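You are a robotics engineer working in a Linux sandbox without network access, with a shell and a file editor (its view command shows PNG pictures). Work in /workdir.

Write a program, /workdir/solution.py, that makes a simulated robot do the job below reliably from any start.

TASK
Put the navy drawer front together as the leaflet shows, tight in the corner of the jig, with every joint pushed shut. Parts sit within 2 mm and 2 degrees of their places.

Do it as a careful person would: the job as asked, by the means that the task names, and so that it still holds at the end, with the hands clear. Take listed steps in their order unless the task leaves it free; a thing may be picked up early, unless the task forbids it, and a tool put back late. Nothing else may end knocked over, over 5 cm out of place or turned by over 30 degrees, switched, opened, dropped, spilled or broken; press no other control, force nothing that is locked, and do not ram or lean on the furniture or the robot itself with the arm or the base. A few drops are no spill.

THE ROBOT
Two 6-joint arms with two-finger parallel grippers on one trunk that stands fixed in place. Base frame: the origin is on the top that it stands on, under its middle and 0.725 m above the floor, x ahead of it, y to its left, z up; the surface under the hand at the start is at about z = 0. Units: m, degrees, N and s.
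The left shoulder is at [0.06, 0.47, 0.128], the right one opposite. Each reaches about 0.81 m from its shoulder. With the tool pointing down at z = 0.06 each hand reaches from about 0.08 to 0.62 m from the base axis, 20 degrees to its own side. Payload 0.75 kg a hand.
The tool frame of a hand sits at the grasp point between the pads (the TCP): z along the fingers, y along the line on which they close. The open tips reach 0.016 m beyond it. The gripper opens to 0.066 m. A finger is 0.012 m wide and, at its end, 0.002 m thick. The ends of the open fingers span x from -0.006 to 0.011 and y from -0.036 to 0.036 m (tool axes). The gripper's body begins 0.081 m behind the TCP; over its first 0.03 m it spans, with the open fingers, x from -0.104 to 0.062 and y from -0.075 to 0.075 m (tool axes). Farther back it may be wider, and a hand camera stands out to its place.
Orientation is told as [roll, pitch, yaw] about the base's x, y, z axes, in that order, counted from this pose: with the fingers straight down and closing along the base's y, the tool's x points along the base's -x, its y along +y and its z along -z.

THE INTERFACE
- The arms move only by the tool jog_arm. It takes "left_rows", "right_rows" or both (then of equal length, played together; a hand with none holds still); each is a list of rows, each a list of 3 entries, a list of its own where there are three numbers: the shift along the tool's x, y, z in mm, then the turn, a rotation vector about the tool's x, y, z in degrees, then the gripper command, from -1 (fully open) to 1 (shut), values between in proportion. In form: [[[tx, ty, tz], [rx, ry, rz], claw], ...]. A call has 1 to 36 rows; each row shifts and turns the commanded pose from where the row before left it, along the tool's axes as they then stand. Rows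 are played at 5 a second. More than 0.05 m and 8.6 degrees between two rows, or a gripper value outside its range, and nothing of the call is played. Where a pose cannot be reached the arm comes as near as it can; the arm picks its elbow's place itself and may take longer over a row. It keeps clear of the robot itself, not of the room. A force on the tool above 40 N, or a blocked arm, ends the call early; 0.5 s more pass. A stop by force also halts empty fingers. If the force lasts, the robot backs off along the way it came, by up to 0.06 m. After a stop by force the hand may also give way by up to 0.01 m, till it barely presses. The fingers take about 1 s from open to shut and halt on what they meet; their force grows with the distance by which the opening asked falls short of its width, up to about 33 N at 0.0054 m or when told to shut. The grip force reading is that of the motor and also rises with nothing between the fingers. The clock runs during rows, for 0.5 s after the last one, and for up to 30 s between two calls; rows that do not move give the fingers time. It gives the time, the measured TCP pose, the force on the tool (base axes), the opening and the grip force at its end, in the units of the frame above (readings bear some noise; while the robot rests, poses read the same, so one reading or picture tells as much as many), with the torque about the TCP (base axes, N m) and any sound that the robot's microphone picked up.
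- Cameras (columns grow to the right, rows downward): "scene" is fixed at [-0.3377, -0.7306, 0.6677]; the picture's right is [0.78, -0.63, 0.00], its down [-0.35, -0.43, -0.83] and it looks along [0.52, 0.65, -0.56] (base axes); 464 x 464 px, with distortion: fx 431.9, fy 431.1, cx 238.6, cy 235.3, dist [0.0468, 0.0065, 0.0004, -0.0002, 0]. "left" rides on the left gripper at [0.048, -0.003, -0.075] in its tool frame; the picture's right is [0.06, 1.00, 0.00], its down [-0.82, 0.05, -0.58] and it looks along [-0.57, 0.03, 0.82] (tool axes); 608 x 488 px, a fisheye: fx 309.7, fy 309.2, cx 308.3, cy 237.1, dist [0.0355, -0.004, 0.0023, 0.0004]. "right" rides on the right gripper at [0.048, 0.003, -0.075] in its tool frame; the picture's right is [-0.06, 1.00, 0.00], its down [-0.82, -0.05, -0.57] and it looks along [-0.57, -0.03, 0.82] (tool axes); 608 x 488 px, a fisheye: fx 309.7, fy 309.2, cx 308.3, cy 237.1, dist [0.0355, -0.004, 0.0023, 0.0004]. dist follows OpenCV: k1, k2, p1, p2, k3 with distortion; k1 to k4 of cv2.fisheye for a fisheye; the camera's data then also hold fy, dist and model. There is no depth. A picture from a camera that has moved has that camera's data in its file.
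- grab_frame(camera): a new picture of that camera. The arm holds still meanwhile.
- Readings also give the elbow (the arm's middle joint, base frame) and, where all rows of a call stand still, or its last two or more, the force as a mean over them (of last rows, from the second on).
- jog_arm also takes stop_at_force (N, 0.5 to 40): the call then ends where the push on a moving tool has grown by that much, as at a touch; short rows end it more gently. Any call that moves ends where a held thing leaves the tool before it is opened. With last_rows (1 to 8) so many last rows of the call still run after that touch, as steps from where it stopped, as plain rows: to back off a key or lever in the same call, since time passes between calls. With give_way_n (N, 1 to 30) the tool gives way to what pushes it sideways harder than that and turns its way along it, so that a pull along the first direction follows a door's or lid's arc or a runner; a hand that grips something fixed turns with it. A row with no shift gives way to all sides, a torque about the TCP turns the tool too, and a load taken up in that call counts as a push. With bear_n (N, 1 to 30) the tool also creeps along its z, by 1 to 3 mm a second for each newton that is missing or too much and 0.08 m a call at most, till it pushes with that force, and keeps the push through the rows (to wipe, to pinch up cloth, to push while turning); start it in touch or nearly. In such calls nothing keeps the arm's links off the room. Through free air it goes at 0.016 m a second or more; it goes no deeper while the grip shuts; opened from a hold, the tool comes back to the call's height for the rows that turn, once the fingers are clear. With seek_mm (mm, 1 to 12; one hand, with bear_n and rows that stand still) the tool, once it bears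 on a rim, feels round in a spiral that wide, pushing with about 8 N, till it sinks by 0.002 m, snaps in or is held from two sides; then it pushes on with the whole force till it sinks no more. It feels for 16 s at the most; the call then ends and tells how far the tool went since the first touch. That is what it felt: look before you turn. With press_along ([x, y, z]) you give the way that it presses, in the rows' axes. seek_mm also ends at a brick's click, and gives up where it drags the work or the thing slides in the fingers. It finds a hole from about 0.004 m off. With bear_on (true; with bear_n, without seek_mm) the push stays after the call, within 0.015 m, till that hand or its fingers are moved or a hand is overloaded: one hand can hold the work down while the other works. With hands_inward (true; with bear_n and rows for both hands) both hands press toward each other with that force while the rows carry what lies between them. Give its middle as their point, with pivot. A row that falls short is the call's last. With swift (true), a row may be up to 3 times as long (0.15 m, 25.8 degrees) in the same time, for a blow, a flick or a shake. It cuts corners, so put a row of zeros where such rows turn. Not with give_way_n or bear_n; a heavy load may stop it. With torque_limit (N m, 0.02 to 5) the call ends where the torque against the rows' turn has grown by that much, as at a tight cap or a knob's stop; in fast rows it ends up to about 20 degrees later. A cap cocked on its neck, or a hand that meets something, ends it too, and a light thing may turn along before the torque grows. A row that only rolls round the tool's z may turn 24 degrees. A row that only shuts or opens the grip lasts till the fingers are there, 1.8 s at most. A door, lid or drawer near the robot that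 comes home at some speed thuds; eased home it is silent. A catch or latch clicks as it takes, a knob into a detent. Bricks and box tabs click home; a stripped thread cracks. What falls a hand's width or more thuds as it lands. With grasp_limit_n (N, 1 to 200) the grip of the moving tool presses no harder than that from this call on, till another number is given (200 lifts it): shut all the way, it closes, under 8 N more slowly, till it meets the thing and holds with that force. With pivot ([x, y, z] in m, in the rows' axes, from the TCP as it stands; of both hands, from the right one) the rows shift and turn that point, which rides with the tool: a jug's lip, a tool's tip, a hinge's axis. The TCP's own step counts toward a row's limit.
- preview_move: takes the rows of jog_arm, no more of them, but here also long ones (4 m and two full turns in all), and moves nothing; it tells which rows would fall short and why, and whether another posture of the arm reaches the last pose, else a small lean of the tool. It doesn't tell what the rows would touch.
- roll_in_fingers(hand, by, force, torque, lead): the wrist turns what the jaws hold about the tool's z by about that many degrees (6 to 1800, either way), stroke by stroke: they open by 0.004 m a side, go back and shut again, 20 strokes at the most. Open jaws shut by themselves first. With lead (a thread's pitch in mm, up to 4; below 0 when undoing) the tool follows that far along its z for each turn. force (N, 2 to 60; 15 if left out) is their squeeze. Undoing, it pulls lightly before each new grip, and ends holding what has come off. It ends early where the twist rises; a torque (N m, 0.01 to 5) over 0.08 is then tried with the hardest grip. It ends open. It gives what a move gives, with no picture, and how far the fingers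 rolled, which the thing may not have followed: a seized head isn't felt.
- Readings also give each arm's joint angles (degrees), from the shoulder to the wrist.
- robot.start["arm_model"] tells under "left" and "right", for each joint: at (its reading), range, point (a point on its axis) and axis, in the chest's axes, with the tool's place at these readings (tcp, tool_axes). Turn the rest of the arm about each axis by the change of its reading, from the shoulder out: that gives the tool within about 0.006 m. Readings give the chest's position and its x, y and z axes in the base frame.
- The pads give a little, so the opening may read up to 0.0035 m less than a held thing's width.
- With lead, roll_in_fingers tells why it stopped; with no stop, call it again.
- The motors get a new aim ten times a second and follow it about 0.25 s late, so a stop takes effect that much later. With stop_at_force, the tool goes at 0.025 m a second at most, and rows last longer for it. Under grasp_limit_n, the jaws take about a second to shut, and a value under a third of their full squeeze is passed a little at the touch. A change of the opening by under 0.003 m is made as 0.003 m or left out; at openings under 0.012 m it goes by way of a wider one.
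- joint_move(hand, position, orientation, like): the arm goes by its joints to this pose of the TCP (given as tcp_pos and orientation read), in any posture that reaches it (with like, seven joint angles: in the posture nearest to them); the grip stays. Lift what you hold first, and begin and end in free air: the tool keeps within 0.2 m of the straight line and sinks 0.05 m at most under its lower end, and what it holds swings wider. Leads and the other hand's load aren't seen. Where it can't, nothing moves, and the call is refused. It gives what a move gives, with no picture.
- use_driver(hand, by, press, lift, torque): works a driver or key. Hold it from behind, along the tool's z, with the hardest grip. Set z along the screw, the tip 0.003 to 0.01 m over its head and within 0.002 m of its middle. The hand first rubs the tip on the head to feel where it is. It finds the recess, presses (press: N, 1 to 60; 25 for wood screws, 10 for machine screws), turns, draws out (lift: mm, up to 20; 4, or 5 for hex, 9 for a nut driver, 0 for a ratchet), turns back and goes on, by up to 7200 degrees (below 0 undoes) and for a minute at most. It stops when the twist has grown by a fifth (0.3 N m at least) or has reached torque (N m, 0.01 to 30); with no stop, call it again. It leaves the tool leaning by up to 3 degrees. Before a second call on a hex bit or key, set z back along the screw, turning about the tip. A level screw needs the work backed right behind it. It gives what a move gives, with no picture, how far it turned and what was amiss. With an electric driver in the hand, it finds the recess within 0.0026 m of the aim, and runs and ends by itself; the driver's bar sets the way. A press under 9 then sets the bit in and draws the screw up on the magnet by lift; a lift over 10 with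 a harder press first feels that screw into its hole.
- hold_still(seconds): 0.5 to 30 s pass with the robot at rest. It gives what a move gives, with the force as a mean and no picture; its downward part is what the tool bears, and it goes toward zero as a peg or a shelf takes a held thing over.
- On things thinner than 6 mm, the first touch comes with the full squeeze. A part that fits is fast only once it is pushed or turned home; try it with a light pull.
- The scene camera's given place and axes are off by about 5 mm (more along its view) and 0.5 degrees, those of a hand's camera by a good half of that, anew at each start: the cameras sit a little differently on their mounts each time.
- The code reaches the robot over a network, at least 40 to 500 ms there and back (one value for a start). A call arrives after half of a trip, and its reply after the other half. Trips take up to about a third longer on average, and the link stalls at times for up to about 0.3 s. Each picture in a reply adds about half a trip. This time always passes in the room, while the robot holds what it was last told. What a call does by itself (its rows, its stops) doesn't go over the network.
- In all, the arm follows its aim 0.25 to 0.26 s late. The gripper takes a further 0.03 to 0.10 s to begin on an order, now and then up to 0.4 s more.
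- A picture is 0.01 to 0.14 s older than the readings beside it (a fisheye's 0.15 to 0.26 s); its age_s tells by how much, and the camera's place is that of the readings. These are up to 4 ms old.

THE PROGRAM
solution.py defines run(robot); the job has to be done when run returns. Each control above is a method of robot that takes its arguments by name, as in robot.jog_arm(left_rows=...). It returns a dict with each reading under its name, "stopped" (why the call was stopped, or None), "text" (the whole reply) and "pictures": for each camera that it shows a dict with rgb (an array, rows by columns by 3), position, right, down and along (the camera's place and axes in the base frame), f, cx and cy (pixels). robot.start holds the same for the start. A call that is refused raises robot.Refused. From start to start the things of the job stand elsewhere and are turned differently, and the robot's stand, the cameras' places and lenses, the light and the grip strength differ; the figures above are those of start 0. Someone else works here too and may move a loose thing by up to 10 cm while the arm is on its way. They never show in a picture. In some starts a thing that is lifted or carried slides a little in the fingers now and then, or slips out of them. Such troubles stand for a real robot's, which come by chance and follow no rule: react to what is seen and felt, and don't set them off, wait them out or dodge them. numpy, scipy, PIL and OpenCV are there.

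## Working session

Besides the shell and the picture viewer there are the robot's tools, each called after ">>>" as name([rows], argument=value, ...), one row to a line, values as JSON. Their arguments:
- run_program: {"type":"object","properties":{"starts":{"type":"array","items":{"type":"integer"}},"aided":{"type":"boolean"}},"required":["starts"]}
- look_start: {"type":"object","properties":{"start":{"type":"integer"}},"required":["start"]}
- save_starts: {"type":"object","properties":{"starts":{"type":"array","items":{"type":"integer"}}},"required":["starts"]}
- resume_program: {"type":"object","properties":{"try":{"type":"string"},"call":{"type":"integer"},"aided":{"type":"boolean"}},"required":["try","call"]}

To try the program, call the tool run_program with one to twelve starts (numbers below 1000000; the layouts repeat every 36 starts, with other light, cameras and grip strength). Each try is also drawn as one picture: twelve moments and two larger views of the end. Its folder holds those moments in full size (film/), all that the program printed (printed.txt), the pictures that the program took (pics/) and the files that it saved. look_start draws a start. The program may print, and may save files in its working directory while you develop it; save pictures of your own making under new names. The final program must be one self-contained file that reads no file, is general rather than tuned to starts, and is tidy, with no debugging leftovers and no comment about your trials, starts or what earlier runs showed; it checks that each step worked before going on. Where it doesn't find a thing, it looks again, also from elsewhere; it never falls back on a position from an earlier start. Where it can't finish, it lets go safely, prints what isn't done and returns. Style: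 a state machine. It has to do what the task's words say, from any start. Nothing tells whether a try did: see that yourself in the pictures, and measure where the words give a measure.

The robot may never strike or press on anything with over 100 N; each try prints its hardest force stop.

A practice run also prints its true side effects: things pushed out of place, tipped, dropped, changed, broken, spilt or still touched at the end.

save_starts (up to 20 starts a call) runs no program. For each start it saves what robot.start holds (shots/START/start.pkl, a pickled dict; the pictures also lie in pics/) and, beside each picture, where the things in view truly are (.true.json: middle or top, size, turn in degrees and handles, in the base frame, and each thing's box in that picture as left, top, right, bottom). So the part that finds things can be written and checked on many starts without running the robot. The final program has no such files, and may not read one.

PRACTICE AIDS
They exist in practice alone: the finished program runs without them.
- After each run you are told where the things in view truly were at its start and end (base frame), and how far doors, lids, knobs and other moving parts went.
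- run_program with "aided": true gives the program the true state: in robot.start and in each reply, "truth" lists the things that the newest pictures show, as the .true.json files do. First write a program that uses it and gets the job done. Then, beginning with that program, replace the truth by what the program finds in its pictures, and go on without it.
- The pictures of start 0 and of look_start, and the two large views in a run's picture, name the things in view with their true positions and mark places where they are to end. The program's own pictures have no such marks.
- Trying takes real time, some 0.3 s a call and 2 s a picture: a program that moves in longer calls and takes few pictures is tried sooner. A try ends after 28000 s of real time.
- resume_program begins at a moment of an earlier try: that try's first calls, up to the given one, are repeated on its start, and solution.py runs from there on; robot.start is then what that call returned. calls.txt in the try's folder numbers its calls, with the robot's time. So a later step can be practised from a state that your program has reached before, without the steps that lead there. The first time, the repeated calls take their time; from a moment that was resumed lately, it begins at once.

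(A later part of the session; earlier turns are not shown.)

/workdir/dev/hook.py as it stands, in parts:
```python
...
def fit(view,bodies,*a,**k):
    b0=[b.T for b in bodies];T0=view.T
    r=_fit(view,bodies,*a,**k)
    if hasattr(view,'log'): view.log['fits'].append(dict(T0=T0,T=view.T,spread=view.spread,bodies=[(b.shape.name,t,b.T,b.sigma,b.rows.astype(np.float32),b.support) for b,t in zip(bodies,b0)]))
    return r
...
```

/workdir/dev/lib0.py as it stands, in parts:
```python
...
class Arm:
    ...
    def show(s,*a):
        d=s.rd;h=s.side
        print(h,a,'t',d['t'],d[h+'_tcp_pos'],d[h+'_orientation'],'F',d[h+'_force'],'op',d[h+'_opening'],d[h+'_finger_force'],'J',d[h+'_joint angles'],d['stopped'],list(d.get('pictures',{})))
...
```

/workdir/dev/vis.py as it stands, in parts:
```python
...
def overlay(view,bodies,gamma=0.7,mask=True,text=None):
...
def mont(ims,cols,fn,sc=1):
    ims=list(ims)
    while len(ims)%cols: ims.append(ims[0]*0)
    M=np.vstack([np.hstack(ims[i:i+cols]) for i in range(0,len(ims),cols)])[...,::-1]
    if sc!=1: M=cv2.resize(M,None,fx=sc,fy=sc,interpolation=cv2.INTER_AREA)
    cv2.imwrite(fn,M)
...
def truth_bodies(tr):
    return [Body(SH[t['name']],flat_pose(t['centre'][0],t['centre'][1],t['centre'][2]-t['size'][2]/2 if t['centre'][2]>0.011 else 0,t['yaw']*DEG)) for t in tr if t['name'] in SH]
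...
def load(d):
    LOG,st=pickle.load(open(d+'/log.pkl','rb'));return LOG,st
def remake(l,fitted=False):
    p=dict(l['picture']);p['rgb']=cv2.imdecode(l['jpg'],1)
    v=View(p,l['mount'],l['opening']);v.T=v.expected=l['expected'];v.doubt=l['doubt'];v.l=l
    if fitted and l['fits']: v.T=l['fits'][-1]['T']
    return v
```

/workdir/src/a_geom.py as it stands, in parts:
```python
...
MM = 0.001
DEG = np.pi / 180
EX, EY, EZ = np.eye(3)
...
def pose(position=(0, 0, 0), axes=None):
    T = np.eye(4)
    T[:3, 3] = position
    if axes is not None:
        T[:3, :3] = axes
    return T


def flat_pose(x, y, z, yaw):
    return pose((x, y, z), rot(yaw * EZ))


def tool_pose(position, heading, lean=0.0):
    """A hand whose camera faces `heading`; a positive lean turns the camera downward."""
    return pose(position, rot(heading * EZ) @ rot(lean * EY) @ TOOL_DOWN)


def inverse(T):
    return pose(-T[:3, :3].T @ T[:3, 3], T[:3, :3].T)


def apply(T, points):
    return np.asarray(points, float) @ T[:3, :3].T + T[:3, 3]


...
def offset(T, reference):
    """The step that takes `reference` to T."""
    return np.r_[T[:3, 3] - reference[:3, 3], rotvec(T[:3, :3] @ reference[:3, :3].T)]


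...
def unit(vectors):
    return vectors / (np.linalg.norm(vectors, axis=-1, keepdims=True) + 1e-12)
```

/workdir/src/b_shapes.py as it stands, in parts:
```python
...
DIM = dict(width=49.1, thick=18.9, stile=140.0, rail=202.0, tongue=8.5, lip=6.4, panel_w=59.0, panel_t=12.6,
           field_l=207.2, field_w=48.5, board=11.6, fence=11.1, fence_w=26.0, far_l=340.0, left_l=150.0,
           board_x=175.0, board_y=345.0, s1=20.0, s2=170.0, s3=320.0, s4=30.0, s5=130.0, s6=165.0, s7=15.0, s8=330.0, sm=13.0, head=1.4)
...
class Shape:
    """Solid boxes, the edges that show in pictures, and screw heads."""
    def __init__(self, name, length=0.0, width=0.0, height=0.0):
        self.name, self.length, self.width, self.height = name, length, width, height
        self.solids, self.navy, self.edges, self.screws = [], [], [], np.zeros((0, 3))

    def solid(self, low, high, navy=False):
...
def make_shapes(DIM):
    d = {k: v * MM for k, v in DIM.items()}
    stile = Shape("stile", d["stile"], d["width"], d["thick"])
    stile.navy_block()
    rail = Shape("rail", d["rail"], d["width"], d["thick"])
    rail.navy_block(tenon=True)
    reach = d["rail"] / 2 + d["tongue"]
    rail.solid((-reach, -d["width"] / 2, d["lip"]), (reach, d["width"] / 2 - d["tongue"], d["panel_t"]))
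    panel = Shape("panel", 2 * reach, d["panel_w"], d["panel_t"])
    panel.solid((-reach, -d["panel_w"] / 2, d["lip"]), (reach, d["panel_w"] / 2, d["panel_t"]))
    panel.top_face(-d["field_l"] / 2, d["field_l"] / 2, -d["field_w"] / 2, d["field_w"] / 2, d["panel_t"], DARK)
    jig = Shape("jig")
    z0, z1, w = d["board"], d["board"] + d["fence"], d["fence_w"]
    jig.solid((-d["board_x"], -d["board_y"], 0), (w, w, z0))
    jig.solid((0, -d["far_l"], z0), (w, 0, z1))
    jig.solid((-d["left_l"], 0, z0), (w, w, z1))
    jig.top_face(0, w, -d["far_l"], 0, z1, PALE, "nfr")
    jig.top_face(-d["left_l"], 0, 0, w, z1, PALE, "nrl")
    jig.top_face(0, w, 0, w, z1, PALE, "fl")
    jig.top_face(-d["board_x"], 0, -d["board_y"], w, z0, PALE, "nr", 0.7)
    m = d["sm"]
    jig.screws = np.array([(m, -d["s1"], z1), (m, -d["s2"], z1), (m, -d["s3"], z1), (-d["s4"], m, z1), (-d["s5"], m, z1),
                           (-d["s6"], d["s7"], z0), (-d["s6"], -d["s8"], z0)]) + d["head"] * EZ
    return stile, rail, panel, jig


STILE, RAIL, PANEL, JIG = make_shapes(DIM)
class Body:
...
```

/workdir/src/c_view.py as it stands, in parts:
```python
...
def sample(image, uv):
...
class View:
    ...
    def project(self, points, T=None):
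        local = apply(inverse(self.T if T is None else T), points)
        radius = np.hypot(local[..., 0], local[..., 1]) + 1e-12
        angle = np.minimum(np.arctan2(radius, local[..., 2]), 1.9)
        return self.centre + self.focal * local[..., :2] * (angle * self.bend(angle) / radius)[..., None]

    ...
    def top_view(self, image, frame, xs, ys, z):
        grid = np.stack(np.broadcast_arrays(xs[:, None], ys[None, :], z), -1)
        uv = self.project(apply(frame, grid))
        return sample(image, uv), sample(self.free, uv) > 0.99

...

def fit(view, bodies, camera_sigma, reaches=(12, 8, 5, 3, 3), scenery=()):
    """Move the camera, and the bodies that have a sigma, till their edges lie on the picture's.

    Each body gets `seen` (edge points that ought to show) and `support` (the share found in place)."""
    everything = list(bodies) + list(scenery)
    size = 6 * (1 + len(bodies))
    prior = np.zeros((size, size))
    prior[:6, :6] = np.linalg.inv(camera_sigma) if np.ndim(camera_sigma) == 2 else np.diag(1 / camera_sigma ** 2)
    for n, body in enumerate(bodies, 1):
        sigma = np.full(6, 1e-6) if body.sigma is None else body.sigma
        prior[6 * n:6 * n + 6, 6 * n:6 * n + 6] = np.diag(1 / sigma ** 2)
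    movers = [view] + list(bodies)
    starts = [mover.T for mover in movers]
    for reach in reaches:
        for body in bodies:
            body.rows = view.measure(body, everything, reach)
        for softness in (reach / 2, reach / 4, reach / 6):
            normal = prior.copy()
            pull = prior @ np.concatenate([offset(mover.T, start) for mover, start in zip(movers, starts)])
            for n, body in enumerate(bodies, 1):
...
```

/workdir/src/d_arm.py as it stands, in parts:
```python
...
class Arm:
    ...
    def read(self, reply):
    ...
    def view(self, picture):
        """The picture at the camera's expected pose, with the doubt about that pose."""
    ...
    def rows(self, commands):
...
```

View /workdir/v/a.png

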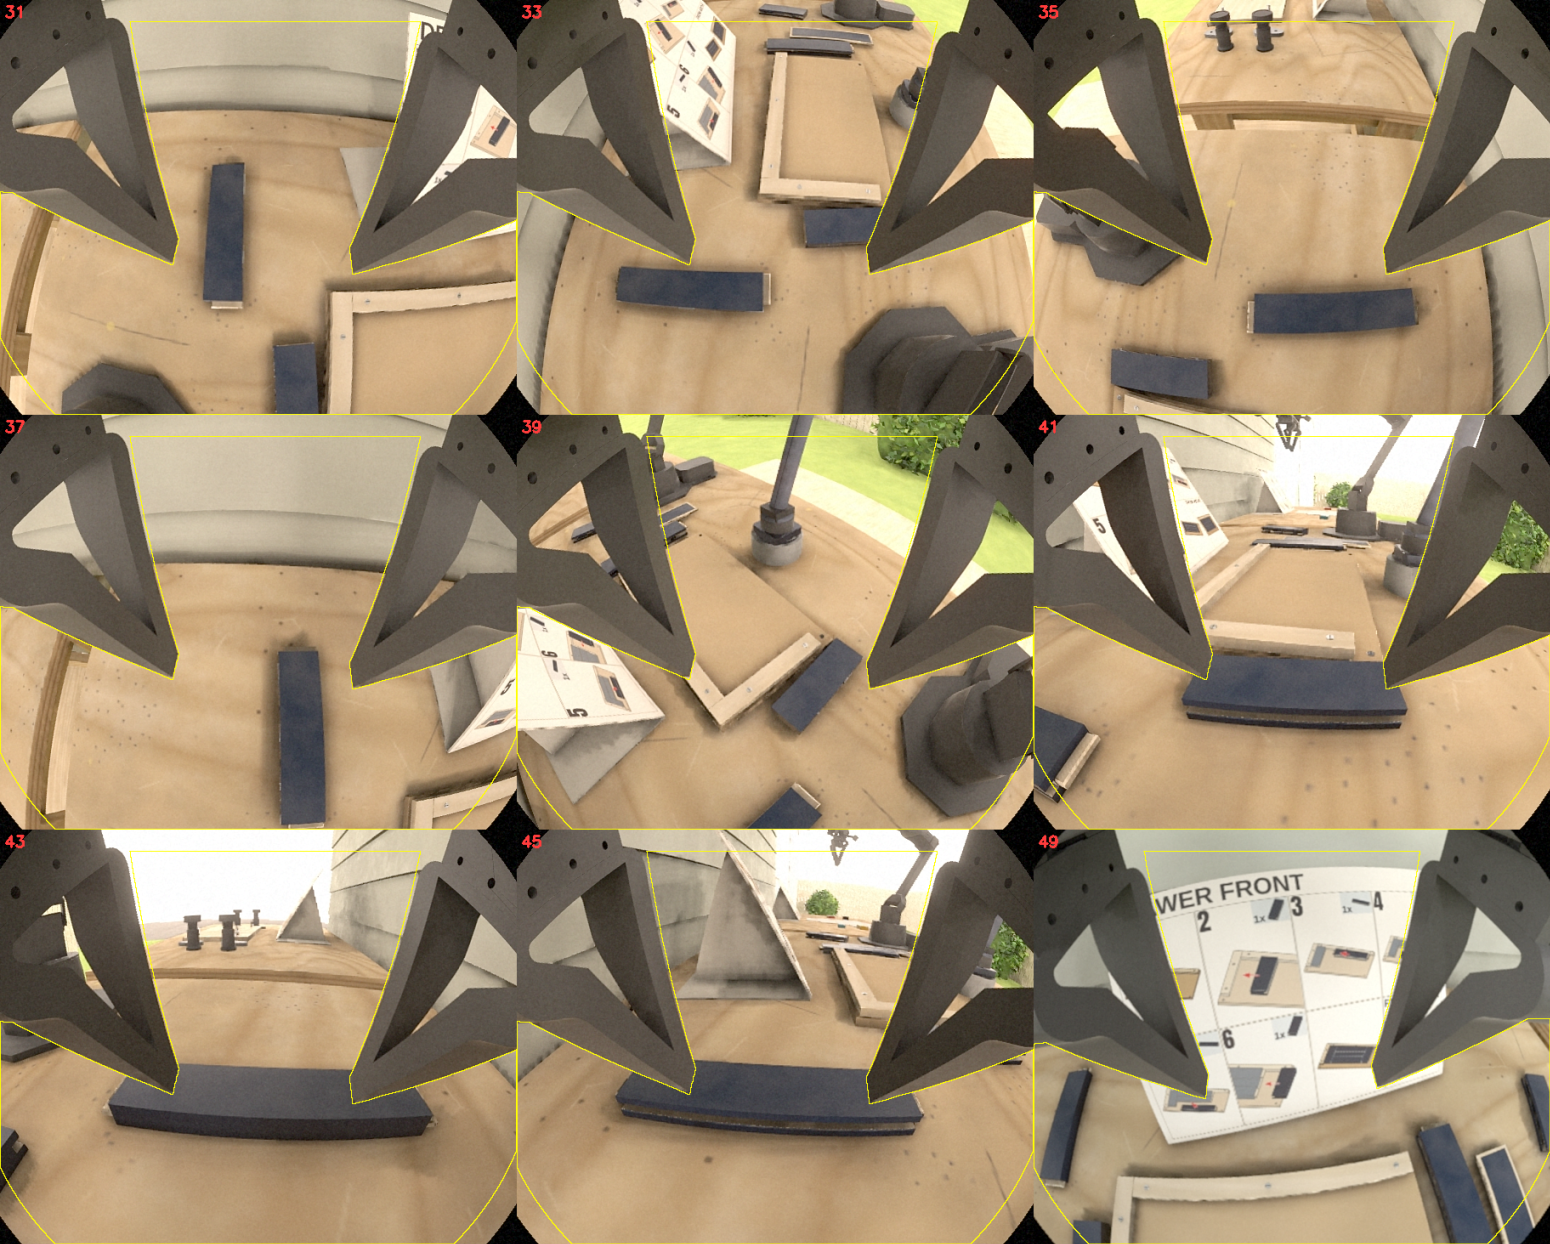

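```bash
cd /workdir; cat > src/e_find.py <<'E'


# ---------------------------------------------------------------- finding things

def flat_sigma(shift, turn):
    return np.array([shift, shift, 1e-6, 1e-6, 1e-6, turn])


def sides_found(body):
    """The share of edge points found in place on each long side and each end; 0 where too few show."""
    points = body.rows[:, :3]
    on_end = np.abs(points[:, 0]) > body.shape.navy_length / 2 - 0.2 * MM
    shares = []
    for pick in (~on_end & (points[:, 1] > 0), ~on_end & (points[:, 1] < 0), on_end & (points[:, 0] > 0), on_end & (points[:, 0] < 0)):
        edges = [body.good[pick & (body.rows[:, 8] == edge)] for edge in np.unique(body.rows[pick, 8])]
        shares.append(max([good.mean() for good in edges if len(good) >= 3], default=0.0))
    return np.array(shares)


def strip(view, image, body, y, z, span=0.9):
    """The median of the image along a line on the body, or nan where it is hidden."""
    xs = np.linspace(-1, 1, 41) * span * body.shape.navy_length / 2
    uv = view.project(apply(body.T, np.c_[xs, np.full(41, y), np.full(41, z)]))
    values = sample(image, uv)[sample(view.free, uv) > 0.99]
    return np.median(values) if len(values) >= 8 else np.nan


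def rim_shows(view, body):
    """How much paler than their surroundings the strips beside the navy face are; the panel has such a rim."""
    half, z = body.shape.navy_width / 2, body.shape.height
    return min(strip(view, view.blue, body, side * (half + 3 * MM), z)
               - strip(view, view.blue, body, side * (half + 9 * MM), z) for side in (-1, 1))


def groove_shows(view, body):
    """The long side that faces the camera, how pale its middle band is, and how many pixels wide that band is."""
    eye = apply(inverse(body.T), view.T[:3, 3])
    side = np.sign(eye[1])
    y, top = side * body.shape.width / 2, body.shape.height
    ends = view.project(apply(body.T, [(0, y, 0), (0, y, top)]))
    along = unit(np.diff(view.project(apply(body.T, [(-5 * MM, y, 0), (5 * MM, y, 0)])), axis=0)[0])
    pixels = abs((ends[1] - ends[0]) @ (along[::-1] * (-1, 1))) / 3 * (abs(eye[1]) > abs(y))
    warm = [strip(view, view.cool, body, y, share * top) for share in (0.17, 0.45, 0.85)]
    red = [strip(view, view.red, body, y, share * top) for share in (0.17, 0.45, 0.85)]
    return side, min(warm[0], warm[2]) - warm[1], red[1] - max(red[0], red[2]), pixels


def navy_spots(view):
    """Rough poses of bars of navy in the view, the clearest first."""
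    cell, count = 3 * MM, 300
    steps = (np.arange(count) - count // 2) * cell
    frame = pose((*view.T[:2, 3], 0))
    navy = np.minimum(np.clip((view.cool - 0.3) / 0.15, -1, 1), np.clip((0.7 - view.red) / 0.1, -1, 1))
    top, seen = view.top_view(navy.astype(np.float32), frame, steps, steps, 10 * MM)
    top *= seen & (np.hypot(steps[:, None], steps) < 1.5 * view.T[2, 3])
    for _ in range(6):
        best = (0.45 * STILE.length * STILE.width / cell ** 2, None)
        for degrees in range(0, 180, 4):
            turn = cv2.getRotationMatrix2D((count // 2, count // 2), -degrees, 1)
            turned = cv2.warpAffine(top, turn, (count, count))
            for shape in (STILE, RAIL):
                size = np.array([shape.width, shape.length]) // (2 * cell) * 2 + 1
                inner, outer = (cv2.boxFilter(image, -1, tuple(int(n) for n in size + grow), normalize=False)
                                for image, grow in ((turned, 0), (np.maximum(turned, 0), 8)))
                score = inner - 0.4 * (outer - cv2.boxFilter(np.maximum(turned, 0), -1, tuple(int(n) for n in size), normalize=False))
                i, j = np.unravel_index(np.argmax(score), score.shape)
                if score[i, j] > best[0]:
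                    best = (score[i, j], shape, frame @ flat_pose(0, 0, 0, degrees * DEG) @ pose((steps[i], steps[j], 0)))
        if best[1] is None:
            return
        _, shape, T = best
        yield shape, T
        local = apply(inverse(T) @ frame, np.stack(np.broadcast_arrays(steps[:, None], steps, 0), -1))
        top[(np.abs(local[..., 0]) < shape.length / 2 + 6 * MM) & (np.abs(local[..., 1]) < shape.width / 2 + 6 * MM)] = -0.5
E
python3 - <<'E'
p='/workdir/src/b_shapes.py';s=open(p).read()
s=s.replace('''        self.name, self.length, self.width, self.height = name, length, width, height
''','''        self.name, self.length, self.width, self.height = name, length, width, height
        self.navy_length, self.navy_width = length, width
''')
s=s.replace('''    jig = Shape("jig")''','''    panel.navy_length, panel.navy_width = d["field_l"], d["field_w"]
    jig = Shape("jig")''')
open(p,'w').write(s)
E
cat > dev/t13.py <<'E'
exec(open('dev/vis.py').read())
R=[];Gv=[]
for d in sorted(glob.glob('runs/008_*')):
    LOG,st=load(d)
    for l in LOG:
        if l['fits'] or np.allclose(l['frame'],np.eye(4)): continue
        v=remake(l);t0=time.time()
        tb=truth_bodies(l['truth'])
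        for b in tb: b.T=l['frame']@b.T
        for shape,T in navy_spots(v):
            near=min(tb,key=lambda b:np.linalg.norm((b.T-T)[:2,3])) if tb else None
            dist=np.linalg.norm((near.T-T)[:2,3]) if tb else 9
            out=[]
            for sh in([STILE] if shape is STILE else [RAIL,PANEL]):
                b=Body(sh,T,flat_sigma(10*MM,4*DEG));v.T=v.expected
                fit(v,[b],v.doubt,(14,9,6,4,3));out.append((sh.name,b.support,sides_found(b),rim_shows(v,b),b.T,groove_shows(v,b)))
            R.append((d[-7:],l['call'],near.shape.name if dist<0.06 else None,dist,out,v.T[2,3],near.T if tb else None))
pickle.dump(R,open('dev/t13.pkl','wb'))
E
time OMP_NUM_THREADS=1 python3 dev/t13.py; cat > dev/t14.py <<'E'
exec(open('dev/vis.py').read())
R=pickle.load(open('dev/t13.pkl','rb'))
print(len(R))
for kind in(None,'stile','rail','panel'):
    rr=[r for r in R if r[2]==kind];print('==',kind,len(rr))
    for k in range(3):
        nm=('stile','rail','panel')[k]
        o=[(x,r) for r in rr for x in r[4] if x[0]==nm]
        ok=[(x,r) for x,r in o if x[2].min()>0.5]
        if o: print(' as',nm,len(o),'ok',len(ok),'sup',np.percentile([x[1] for x,r in ok],[0,10,50]) if ok else '','rim',np.sort([x[3] for x,r in ok])[[0,1,len(ok)//2,-2,-1]] if len(ok)>2 else '')
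G=[]
for r in R:
    for x in r[4]:
        if x[0]==r[2]!='panel' and x[2][:2].min()>0.5:
            side,c,red,px=x[5];truth=side*np.sign(x[4][:3,1]@r[6][:3,1])
            if np.isfinite(c): G.append((truth,c,red,px))
G=np.array(G)
for a,b in((1,2),(2,3),(3,4),(4,6),(6,8),(8,99)):
    for t in(1,-1):
        g=G[(G[:,3]>=a)&(G[:,3]<b)&(G[:,0]==t)]
        if len(g): print(a,b,t,len(g),'cool',np.percentile(g[:,1],[0,25,50,75,100]),'red',np.percentile(g[:,2],[0,25,50,75,100]))
E
python3 dev/t14.py
```

```text
265
== None 21
 as stile 4 ok 0 sup  rim 
 as rail 17 ok 0 sup  rim 
 as panel 17 ok 0 sup  rim 
== stile 89
 as stile 82 ok 47 sup [0.72 0.86 0.99] rim [-0.26 -0.25 -0.12  0.02  0.02]
 as rail 7 ok 0 sup  rim 
 as panel 7 ok 0 sup  rim 
== rail 95
 as stile 7 ok 0 sup  rim 
 as rail 88 ok 39 sup [0.82 0.89 0.99] rim [-0.31 -0.23 -0.06  0.03  0.04]
 as panel 88 ok 19 sup [0.79 0.86 0.95] rim [-0.23 -0.21 -0.14 -0.07   nan]
== panel 60
 as stile 9 ok 0 sup  rim 
 as rail 51 ok 6 sup [0.43 0.43 0.51] rim [0.25 0.35 0.57 0.61 0.66]
 as panel 51 ok 37 sup [1. 1. 1.] rim [0.35 0.39 0.72  nan  nan]
1 2 1 13 cool [-0.08 -0.07 -0.06 -0.06 -0.06] red [-0.08 -0.07 -0.05 -0.04 -0.03]
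1 2 -1 14 cool [-0.09 -0.06 -0.06 -0.05 -0.04] red [-0.08 -0.05 -0.04 -0.03  0.  ]
2 3 1 10 cool [-0.1  -0.07 -0.07 -0.06 -0.04] red [-0.07 -0.03 -0.01  0.01  0.04]
2 3 -1 9 cool [-0.21 -0.15 -0.13 -0.1  -0.08] red [-0.08 -0.06 -0.06 -0.04 -0.02]
3 4 -1 1 cool [-0.06 -0.06 -0.06 -0.06 -0.06] red [-0.01 -0.01 -0.01 -0.01 -0.01]
4 6 1 1 cool [-0.05 -0.05 -0.05 -0.05 -0.05] red [-0.04 -0.04 -0.04 -0.04 -0.04]
6 8 1 19 cool [-0.16  0.17  0.23  0.29  0.37] red [0.   0.1  0.14 0.16 0.23]
6 8 -1 21 cool [-0.2  -0.11 -0.09 -0.08 -0.06] red [-0.01 -0.01 -0.   -0.    0.  ]
8 99 -1 2 cool [-0.1  -0.1  -0.09 -0.09 -0.08] red [-0.01 -0.01 -0.   -0.   -0.  ]
real	0m40.338s
user	0m39.837s
sys	0m0.189s
```

```bash
cd /workdir; python3 - <<'E'
p='/workdir/src/e_find.py';s=open(p).read()
a=s.index("    warm = [strip");b=s.index("def navy_spots")
s=s[:a]+'''    profile = np.array([strip(view, view.red, body, y, z) for z in np.linspace(0, top, 20)])
    bump = profile - np.maximum(np.minimum.accumulate(profile), np.minimum.accumulate(profile[::-1])[::-1])
    return side, bump[4:15].max(), pixels


'''+s[b:]
open(p,'w').write(s)
E
cat > dev/t15.py <<'E'
exec(open('dev/vis.py').read())
G=[];ims=[]
for d in sorted(glob.glob('runs/008_*')):
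    LOG,st=load(d)
    for l in LOG:
        if l['fits'] or np.allclose(l['frame'],np.eye(4)): continue
        v=remake(l)
        for b in truth_bodies(l['truth']):
            if b.shape is PANEL: continue
            b.T=l['frame']@b.T
            if np.linalg.norm((b.T-v.T)[:3,3])>0.3: continue
            v.T=v.expected;b.sigma=flat_sigma(20*MM,4*DEG)
            fit(v,[b],v.doubt,(40,25,14,9,6,4,3))
            if b.seen<30: continue
            side,bump,px=groove_shows(v,b)
            if b.support>0.7 and np.isfinite(bump): G.append((side,bump,px))
            if px>5 and (b.support<0.7 or (bump>0.05)!=(side>0)): ims.append(overlay(v,[b],text=f'{d[-7:]} {l["call"]} {b.support:.2f} {bump:.2f} {side}'))
G=np.array(G)
for a,b in((1,2),(2,3),(3,4),(4,6),(6,8),(8,99)):
    for t in(1,-1):
        g=G[(G[:,2]>=a)&(G[:,2]<b)&(G[:,0]==t)]
        if len(g): print(a,b,t,len(g),np.percentile(g[:,1],[0,25,50,75,100]))
print(len(ims))
if ims: mont(ims[:6],3,'v/a.png',0.85)
E
OMP_NUM_THREADS=1 python3 dev/t15.py
```

```text
3 4 -1 1 [0.02 0.02 0.02 0.02 0.02]
4 6 1 1 [0.01 0.01 0.01 0.01 0.01]
6 8 1 23 [0.03 0.11 0.14 0.17 0.24]
6 8 -1 28 [0.   0.   0.   0.   0.01]
8 99 -1 2 [0. 0. 0. 0. 0.]
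8
```

View /workdir/v/a.png

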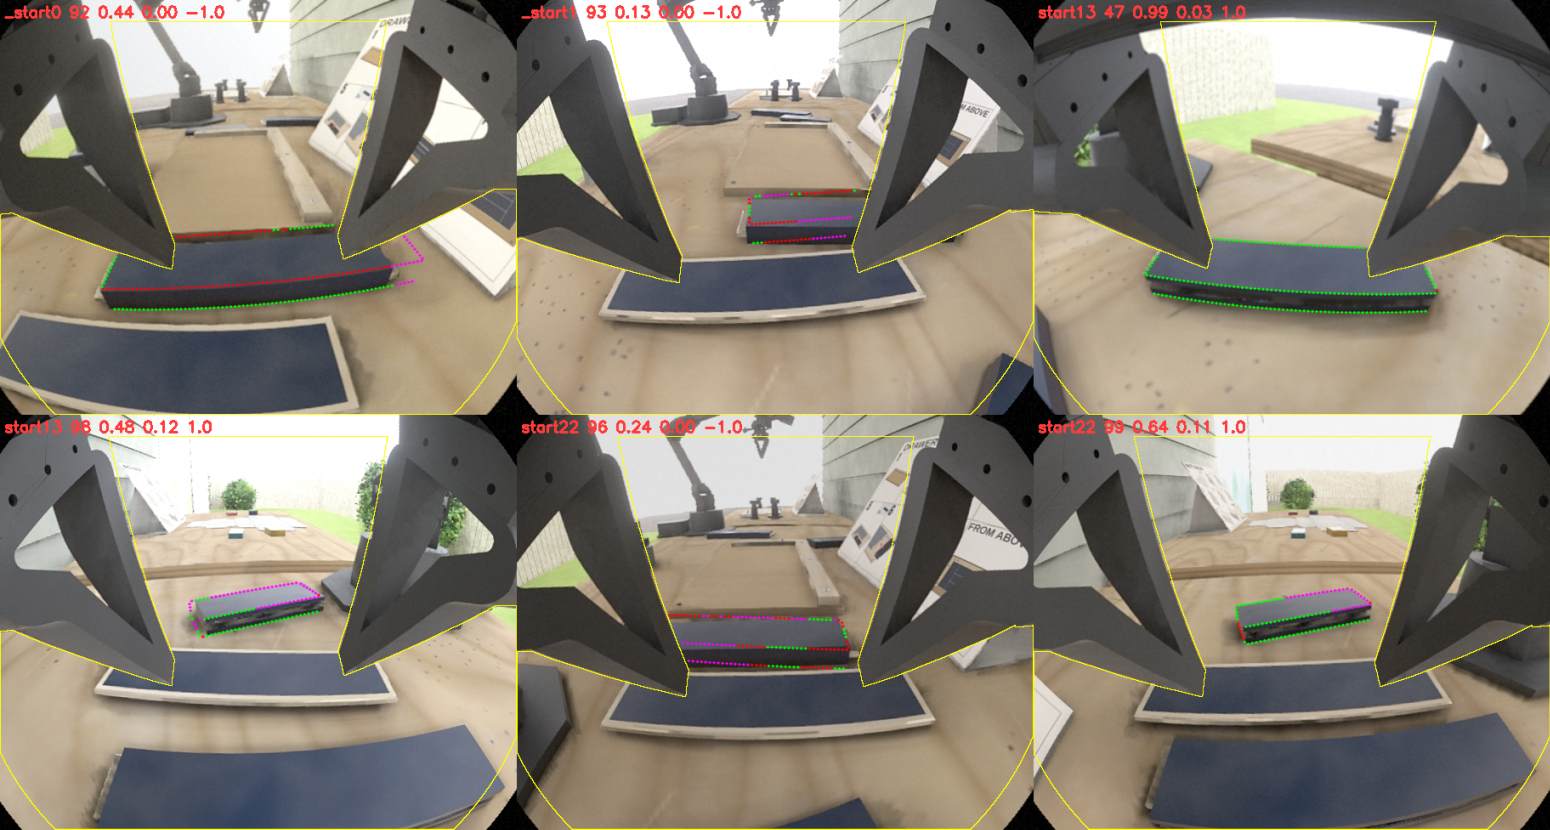

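```bash
cd /workdir; cat > dev/t15.py <<'E'
exec(open('dev/vis.py').read())
G=[]
for d in sorted(glob.glob('runs/008_*')):
    LOG,st=load(d)
    for l in LOG:
        if l['fits'] or np.allclose(l['frame'],np.eye(4)) or l['expected'][2,3]>0.2: continue
        v=remake(l)
        for b in truth_bodies(l['truth']):
            if b.shape is PANEL: continue
            T=l['frame']@b.T
            if np.linalg.norm((T-v.T)[:3,3])>0.22: continue
            best=None
            for dy in(0,-12,12):
              for dx in(0,-15,15):
                if best and best[0]>0.9: continue
                b.T=T@pose((dx*MM,dy*MM,0));v.T=v.expected;b.sigma=flat_sigma(20*MM,4*DEG)
                fit(v,[b],v.doubt,(16,12,9,6,4,3))
                if b.seen>30 and (best is None or b.support>best[0]): best=(b.support,b.T,v.T)
            if best is None or best[0]<0.75: continue
            _,b.T,v.T=best
            side,bump,px=groove_shows(v,b)
            if px<4.5: continue
            xs=np.linspace(-.45,.45,120)*b.shape.length;zs=np.arange(24,-5,-.5)*MM
            P=np.stack(np.broadcast_arrays(xs[None,:],side*b.shape.width/2,zs[:,None]),-1)
            uv=v.project(apply(b.T,P));G.append((side,d[-7:],l['call'],sample(v.colour,uv),sample(v.free,uv),v.wood,px))
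pickle.dump(G,open('dev/t15.pkl','wb'))
G.sort(key=lambda g:-g[0])
ims=[]
for g in G:
    im=cv2.resize((255*np.clip(g[3]/160,0,1)**.7).astype(np.uint8),(240,87));cv2.putText(im,f'{g[1][-3:]} {g[2]} {g[0]:.0f}',(2,10),0,.4,(255,0,0),1);ims.append(im)
mont(ims,6,'v/a.png')
E
OMP_NUM_THREADS=1 python3 dev/t15.py
```

```text
(no output)
```

View /workdir/v/a.png

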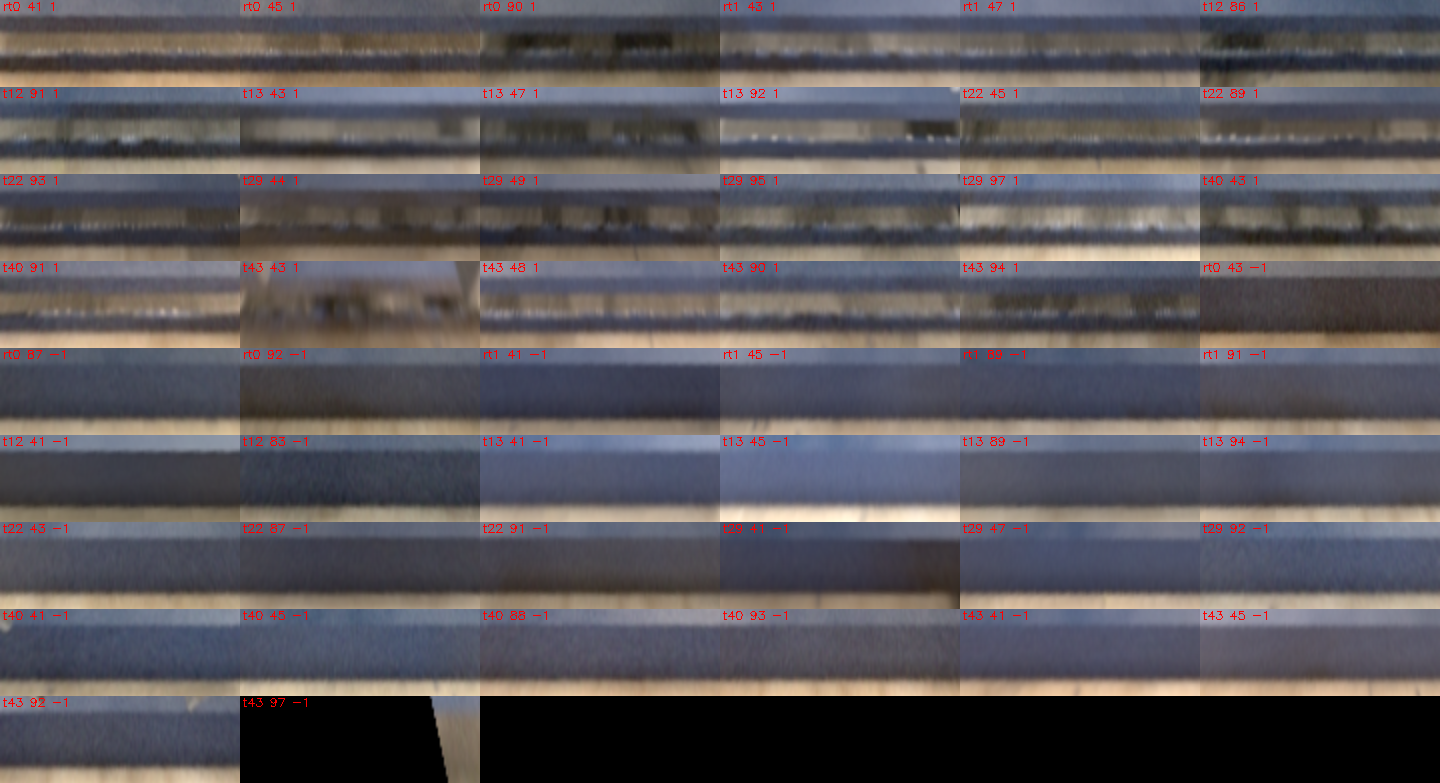

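```bash
cd /workdir; cat > dev/t16.py <<'E'
exec(open('dev/vis.py').read())
G=pickle.load(open('dev/t15.pkl','rb'))
zs=np.arange(24,-5,-.5)
for lo,hi in((3,16),(4,15),(5,16)):
  out=[]
  for side,s,c,im,free,wood,px in G:
    k=(zs>=lo)&(zs<=hi);P=np.log(cv2.blur(im,(9,1))[k]+15)[:,free[k].min(0)>.99]
    if P.shape[1]<30: continue
    z=zs[k]-zs[k].mean();P=P-P.mean(0);P=P-z[:,None,None]*np.einsum('i,ijk->jk',z,P)/(z@z)
    out.append((side,np.median(np.sqrt((P**2).mean((0,2))))))
  out=np.array(out);print(lo,hi,np.sort(out[out[:,0]>0,1])[:8]*100,np.sort(out[out[:,0]<0,1])[-8:]*100)
E
python3 dev/t16.py
```

```text
3 16 [ 7.65  9.21  9.97 13.   13.81 13.94 13.99 14.59] [2.83 2.86 2.87 2.88 2.94 2.95 2.99 3.68]
4 15 [ 7.16  8.73  9.63 12.15 12.89 13.11 13.26 13.33] [2.35 2.36 2.42 2.44 2.45 2.46 2.63 3.09]
5 16 [ 7.98  8.3   8.55 10.53 10.65 11.13 11.32 11.37] [2.1  2.1  2.11 2.13 2.13 2.22 2.27 2.56]
```

```bash
cd /workdir
cat > dev/t17.py <<'E'
exec(open('dev/vis.py').read())
import json
ims=[]
for d,calls in(('runs/008_start0',(39,41,33)),('runs/008_start29',(39,)),('runs/008_start1',(39,85))):
  LOG,st=load(d);lf=[t for t in st['truth'] if t['name']=='leaflet'][0]
  for l in LOG:
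    if l['call'] not in calls: continue
    v=remake(l);im=(255*(v.rgb/255.)**.7).astype(np.uint8);F=l['frame']
    def dr(P,c):
        for u in v.project(apply(F,P)): cv2.circle(im,tuple(int(x) for x in u),1,c,-1)
    a=np.linspace(0,6.28,40);C=np.c_[np.cos(a),np.sin(a),0*a]
    dr(C*.04,(255,0,0));dr(C*.04+[0,0,.04],(255,0,0))
    for z in(.08,.15,.25,.35): dr(C*.018+[-(z-.07)*np.tan(20*DEG),0,z],(0,255,0))
    for y in(.47,-.47): dr(C*.1+[.06,y,0],(255,0,0));dr(C*.06+[.06,y,.08],(0,255,0))
    T=flat_pose(*lf['centre'][:2],0,(lf['yaw']+90)*DEG)
    for y in(-.21,.21):
        for p,q in(((-.0965,y,0),(0.0,y,.265)),((.0965,y,0),(0.0,y,.265)),((-.0965,y,0),(-.0965,-y,0))): dr(apply(T,np.linspace(p,q,30)),(0,0,255))
    ims.append(im[::-1,::-1])
mont(ims,3,'v/a.png',.85)
E
python3 dev/t17.py
```

```text
(no output)
```

View /workdir/v/a.png

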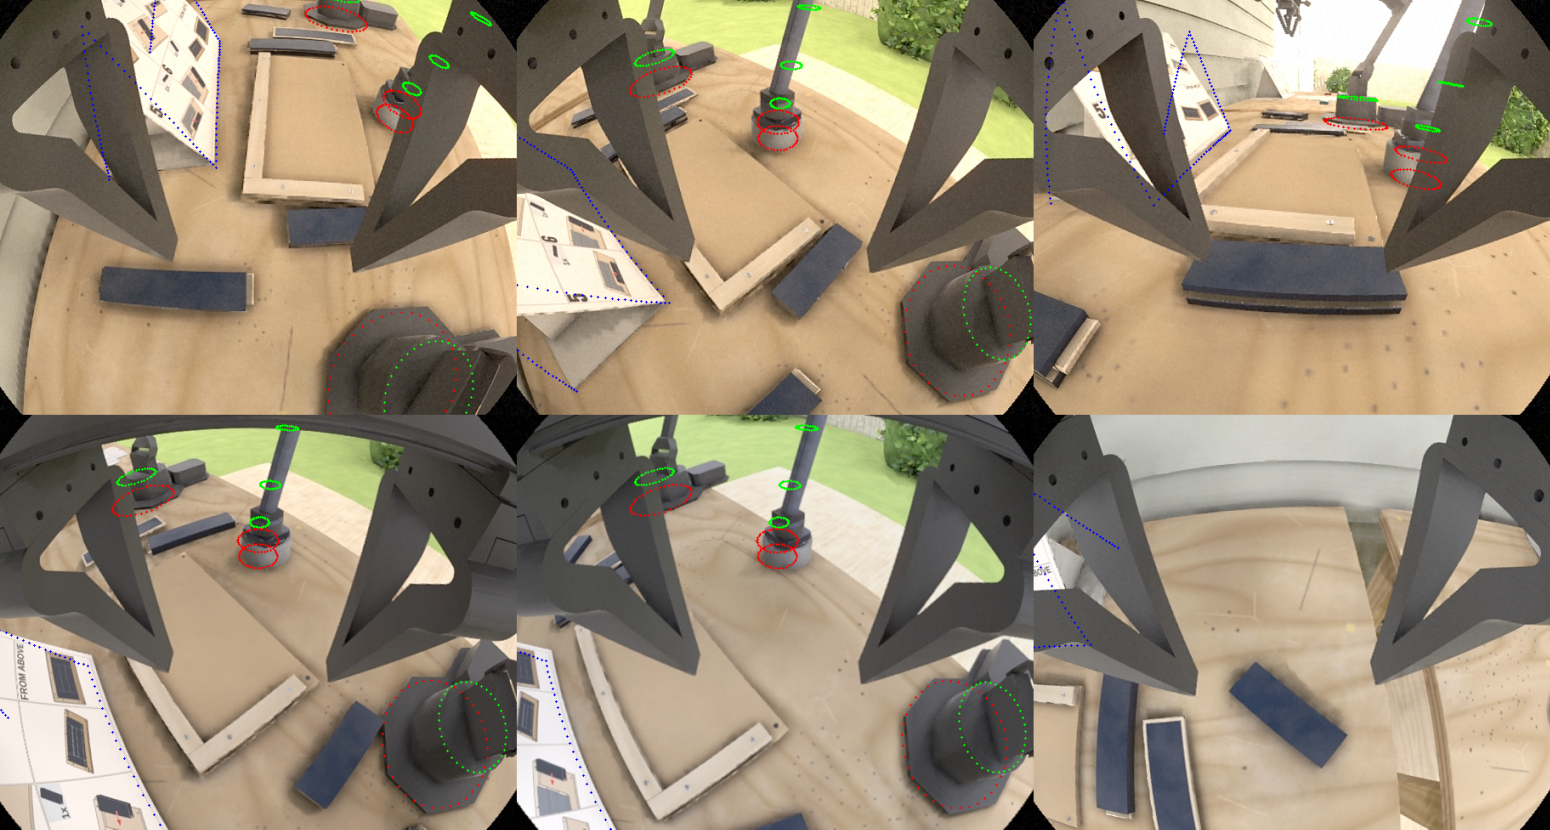

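```bash
cd /workdir; python3 - <<'E'
p='/workdir/src/e_find.py';s=open(p).read()
a=s.index("def sides_found");b=s.index("def navy_spots")
s=s[:a]+'''def sides_found(body):
    """The share of edge points found in place on each long side and each end; nan where too few can show."""
    points, shares = body.rows[:, :3], []
    on_end = np.abs(points[:, 0]) > body.shape.navy_length / 2 - 0.2 * MM
    for pick in [~on_end & (sign * points[:, 1] > 0) for sign in (1, -1)] + [on_end & (sign * points[:, 0] > 0) for sign in (1, -1)]:
        edges = [body.good[pick & (body.rows[:, 8] == edge)] for edge in np.unique(body.rows[pick, 8])]
        shares.append(max([good.mean() for good in edges if len(good) >= 4], default=np.nan))
    return np.array(shares)


def face(view, image, body, ys, zs):
    """The image along lines that run the body's length at these y and z, where the view is free."""
    xs = np.linspace(-0.45, 0.45, 120) * body.shape.navy_length
    uv = view.project(apply(body.T, np.stack(np.broadcast_arrays(xs, np.c_[ys], np.c_[zs]), -1)))
    return sample(image, uv)[:, sample(view.free, uv).min(0) > 0.99]


def has_rim(view, body):
    """Whether a pale strip runs beside the navy face on both sides, as on the panel."""
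    for side in (-1, 1):
        strips = face(view, view.blue, body, side * (body.shape.navy_width / 2 + np.array([3, 9]) * MM), body.shape.height)
        if strips.shape[1] < 20 or np.median(strips[0] - strips[1]) < 0.13:
            return False
    return True


def banding(view, body):
    """The long side that faces the camera, and how banded it looks: a groove is, a plain side is not."""
    side = np.sign(apply(inverse(body.T), view.T[:3, 3])[1])
    heights = np.arange(5, 16.1, 0.5) * MM
    patch = face(view, view.colour, body, side * body.shape.width / 2, heights)
    if patch.shape[1] < 30:
        return side, np.nan
    patch, heights = np.log(cv2.blur(patch, (9, 1)) + 15), heights - heights.mean()
    patch -= patch.mean(0)
    patch -= heights[:, None, None] * np.einsum("i,ijk->jk", heights, patch) / (heights @ heights)
    return side, np.median(np.sqrt((patch ** 2).mean((0, 2))))


'''+s[b:]+'''

def find_parts(view, scenery):
    """The parts that lie flat and wholly in the view."""
    parts, camera = [], view.T
    for shape, T in navy_spots(view):
        for shape in ([STILE] if shape is STILE else [PANEL, RAIL]):
            part = Body(shape, T, flat_sigma(10 * MM, 4 * DEG))
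            fit(view, [part], view.doubt, (14, 9, 6, 4, 3), scenery)
            whole = part.support > 0.65 and (sides_found(part) > 0.5).all() and has_rim(view, part) == (shape is PANEL)
            view.T = camera
            if whole:
                parts.append(part)
                break
    return parts


def find_leaflet(views):
    """The pose of the middle of the leaflet's foot line, which is white behind and wood in front, or None."""
    cell = 4 * MM
    xs, ys = np.arange(-0.02, 0.40, cell), np.arange(-0.85, 0.55, cell)
    best = (8, None)
    for yaw in np.arange(-21, 21.1, 3) * DEG:
        frame, total, count = flat_pose(0, -0.15, 0, yaw) @ pose((0, 0.15, 0)), 0, 0
        for view in views:
            white = np.minimum(np.clip((view.cool - 0.17) / 0.1, -1, 1), np.clip((view.red - 0.6) / 0.2, -1, 1))
            top, seen = view.top_view(white.astype(np.float32), frame, xs, ys, 0)
            total, count = total + top * seen, count + seen
        white = (total / np.maximum(count, 1)).astype(np.float32)
        line, ends = (cv2.boxFilter(white, -1, (int(length / cell), 3), normalize=False) / 3 for length in (LEAFLET_LENGTH, 1.3 * LEAFLET_LENGTH))
        score = np.roll(2 * line - ends, -2, 0) - np.roll(line, 2, 0)
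        score[xs < DIM["fence_w"] * MM + 3 * cell] = 0
        i, j = np.unravel_index(np.argmax(score[:-3]), score.shape)
        if score[i, j] > best[0]:
            best = (score[i, j], frame @ pose((xs[i], ys[j], 0)))
    return best


# ---------------------------------------------------------------- keeping clear

LEAFLET_LENGTH, LEAFLET_DEPTH, LEAFLET_HEIGHT = 0.42, 0.193, 0.265
TIP = np.array([3, 0, 17]) * MM
HAND = [(np.array(low) * MM, np.array(high) * MM) for low, high in (
    ((-106, -77, -200), (66, 77, -79)), ((-30, -62, -79), (28, 62, -30)), ((-14, -45, -30), (16, 45, 17)))]


def tip_pose(point, heading, lean=0.0):
    """The hand's pose with the middle between its fingertips at the point."""
    return tool_pose(point, heading, lean) @ pose(-TIP)


def raised(T, by):
    return pose(by * EZ) @ T


class Room:
    """What the hands must not meet, as balls: the robot's mast and arm stands and the leaflet; and the wall behind."""

    def __init__(self, base, shoulders, leaflet):
        balls = [(0, 0, z, 0.052 - 0.2 * z) for z in (0.02, 0.05, 0.08)]
        balls += [(-0.3 * (z - 0.07), 0, z, 0.022) for z in np.arange(0.11, 0.5, 0.02)]
        balls += [(x, y, z, 0.068) for x, y, _ in shoulders for z in (0.02, 0.06, 0.1, 0.14)]
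        balls = np.array(balls)
        balls[:, :3] = apply(base, balls[:, :3])
        sheet = [(LEAFLET_DEPTH / 2 * (1 + slope), y, LEAFLET_HEIGHT * (1 - abs(slope)), 0.008)
                 for slope in np.linspace(-1, 1, 21) for y in np.linspace(-0.5, 0.5, 15) * LEAFLET_LENGTH]
        sheet = np.array(sheet)
        sheet[:, :3] = apply(leaflet, sheet[:, :3])
        self.balls = np.r_[balls, sheet]
        self.wall = apply(leaflet, (LEAFLET_DEPTH, 0, 0))[0]

    def clearance(self, T, boxes):
        local = apply(inverse(T), self.balls[:, :3])
        least = np.inf
        for low, high in boxes:
            beyond = np.maximum(low - local, local - high)
            distance = np.linalg.norm(np.maximum(beyond, 0), axis=1) + np.minimum(beyond.max(1), 0) - self.balls[:, 3]
            farthest = T[0, 3] + np.maximum(T[0, :3] * low, T[0, :3] * high).sum()
            least = min(least, distance.min(), self.wall - farthest)
        return least
'''
open(p,'w').write(s)
p='/workdir/src/c_view.py';s=open(p).read()
s=s.replace('''        prior[6 * n:6 * n + 6, 6 * n:6 * n + 6] = np.diag(1 / sigma ** 2)
''','''        axes = np.kron(np.eye(2), body.T[:3, :3])
        prior[6 * n:6 * n + 6, 6 * n:6 * n + 6] = axes @ np.diag(1 / sigma ** 2) @ axes.T
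''')
s=s.replace("np.linalg.inv(camera_sigma) if np.ndim(camera_sigma) == 2 else np.diag(1 / camera_sigma ** 2)","np.linalg.inv(camera_doubt)").replace("def fit(view, bodies, camera_sigma,","def fit(view, bodies, camera_doubt,")
open(p,'w').write(s)
E
cat > dev/t18.py <<'E'
exec(open('dev/vis.py').read())
for d in sorted(glob.glob('runs/008_*')):
    LOG,st=load(d);lf=[t for t in st['truth'] if t['name']=='leaflet'][0]
    T=flat_pose(*lf['centre'][:2],0,(lf['yaw']+90)*DEG)@pose((-.0965,0,0))
    out=[]
    for h in('left','right'):
        L=[l for l in LOG if l['side']==h and l['fits']][:3]
        t0=time.time();sc,F=find_leaflet([remake(l,True) for l in L[:2]])
        e=offset(F,L[-1]['frame']@T) if F is not None else np.zeros(6);out.append((round(float(sc)),np.r_[e[:2]*1000,e[5]/DEG].round().tolist()))
    L=[[l for l in LOG if l['side']==h and l['fits']][:2] for h in('left','right')]
    sc,F=find_leaflet([remake(l,True) for l in L[0]+L[1]]);e=offset(F,L[0][-1]['frame']@T)
    print(d,out,round(sc),np.r_[e[:2]*1000,e[5]/DEG].round(),F[:2,3],time.time()-t0)
E
OMP_NUM_THREADS=1 python3 dev/t18.py
```

```text
runs/008_start0 [(217, [5.0, -16.0, 1.0]), (224, [-4.0, -2.0, 3.0])] 221 [  2. -13.   1.] [ 0.11 -0.26] 0.3172304630279541
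runs/008_start1 [(160, [-11.0, -39.0, -2.0]), (138, [6.0, -30.0, 0.0])] 202 [ -3. -36.  -2.] [ 0.1  -0.16] 0.3002901077270508
runs/008_start12 [(140, [3.0, 7.0, 1.0]), (193, [5.0, -5.0, 1.0])] 199 [ 2. -0.  1.] [ 0.11 -0.19] 0.3085203170776367
runs/008_start13 [(141, [-16.0, 100.0, -1.0]), (154, [32.0, -39.0, -4.0])] 213 [-1.  5. -1.] [ 0.09 -0.13] 0.30472397804260254
runs/008_start22 [(166, [-3.0, 5.0, -1.0]), (189, [3.0, -10.0, -3.0])] 211 [-0.  7. -1.] [ 0.11 -0.25] 0.3117399215698242
runs/008_start29 [(190, [-5.0, -12.0, -0.0]), (189, [-15.0, 25.0, 1.0])] 212 [ 9. 19. -3.] [ 0.1  -0.01] 0.3166966438293457
runs/008_start40 [(155, [-5.0, -99.0, -6.0]), (108, [5.0, -67.0, -1.0])] 174 [  7. -67.  -3.] [ 0.08 -0.14] 0.31554150581359863
runs/008_start43 [(146, [-6.0, -4.0, -2.0]), (201, [7.0, 6.0, 0.0])] 220 [-0. -6. -2.] [ 0.08 -0.18] 0.3300817012786865
```

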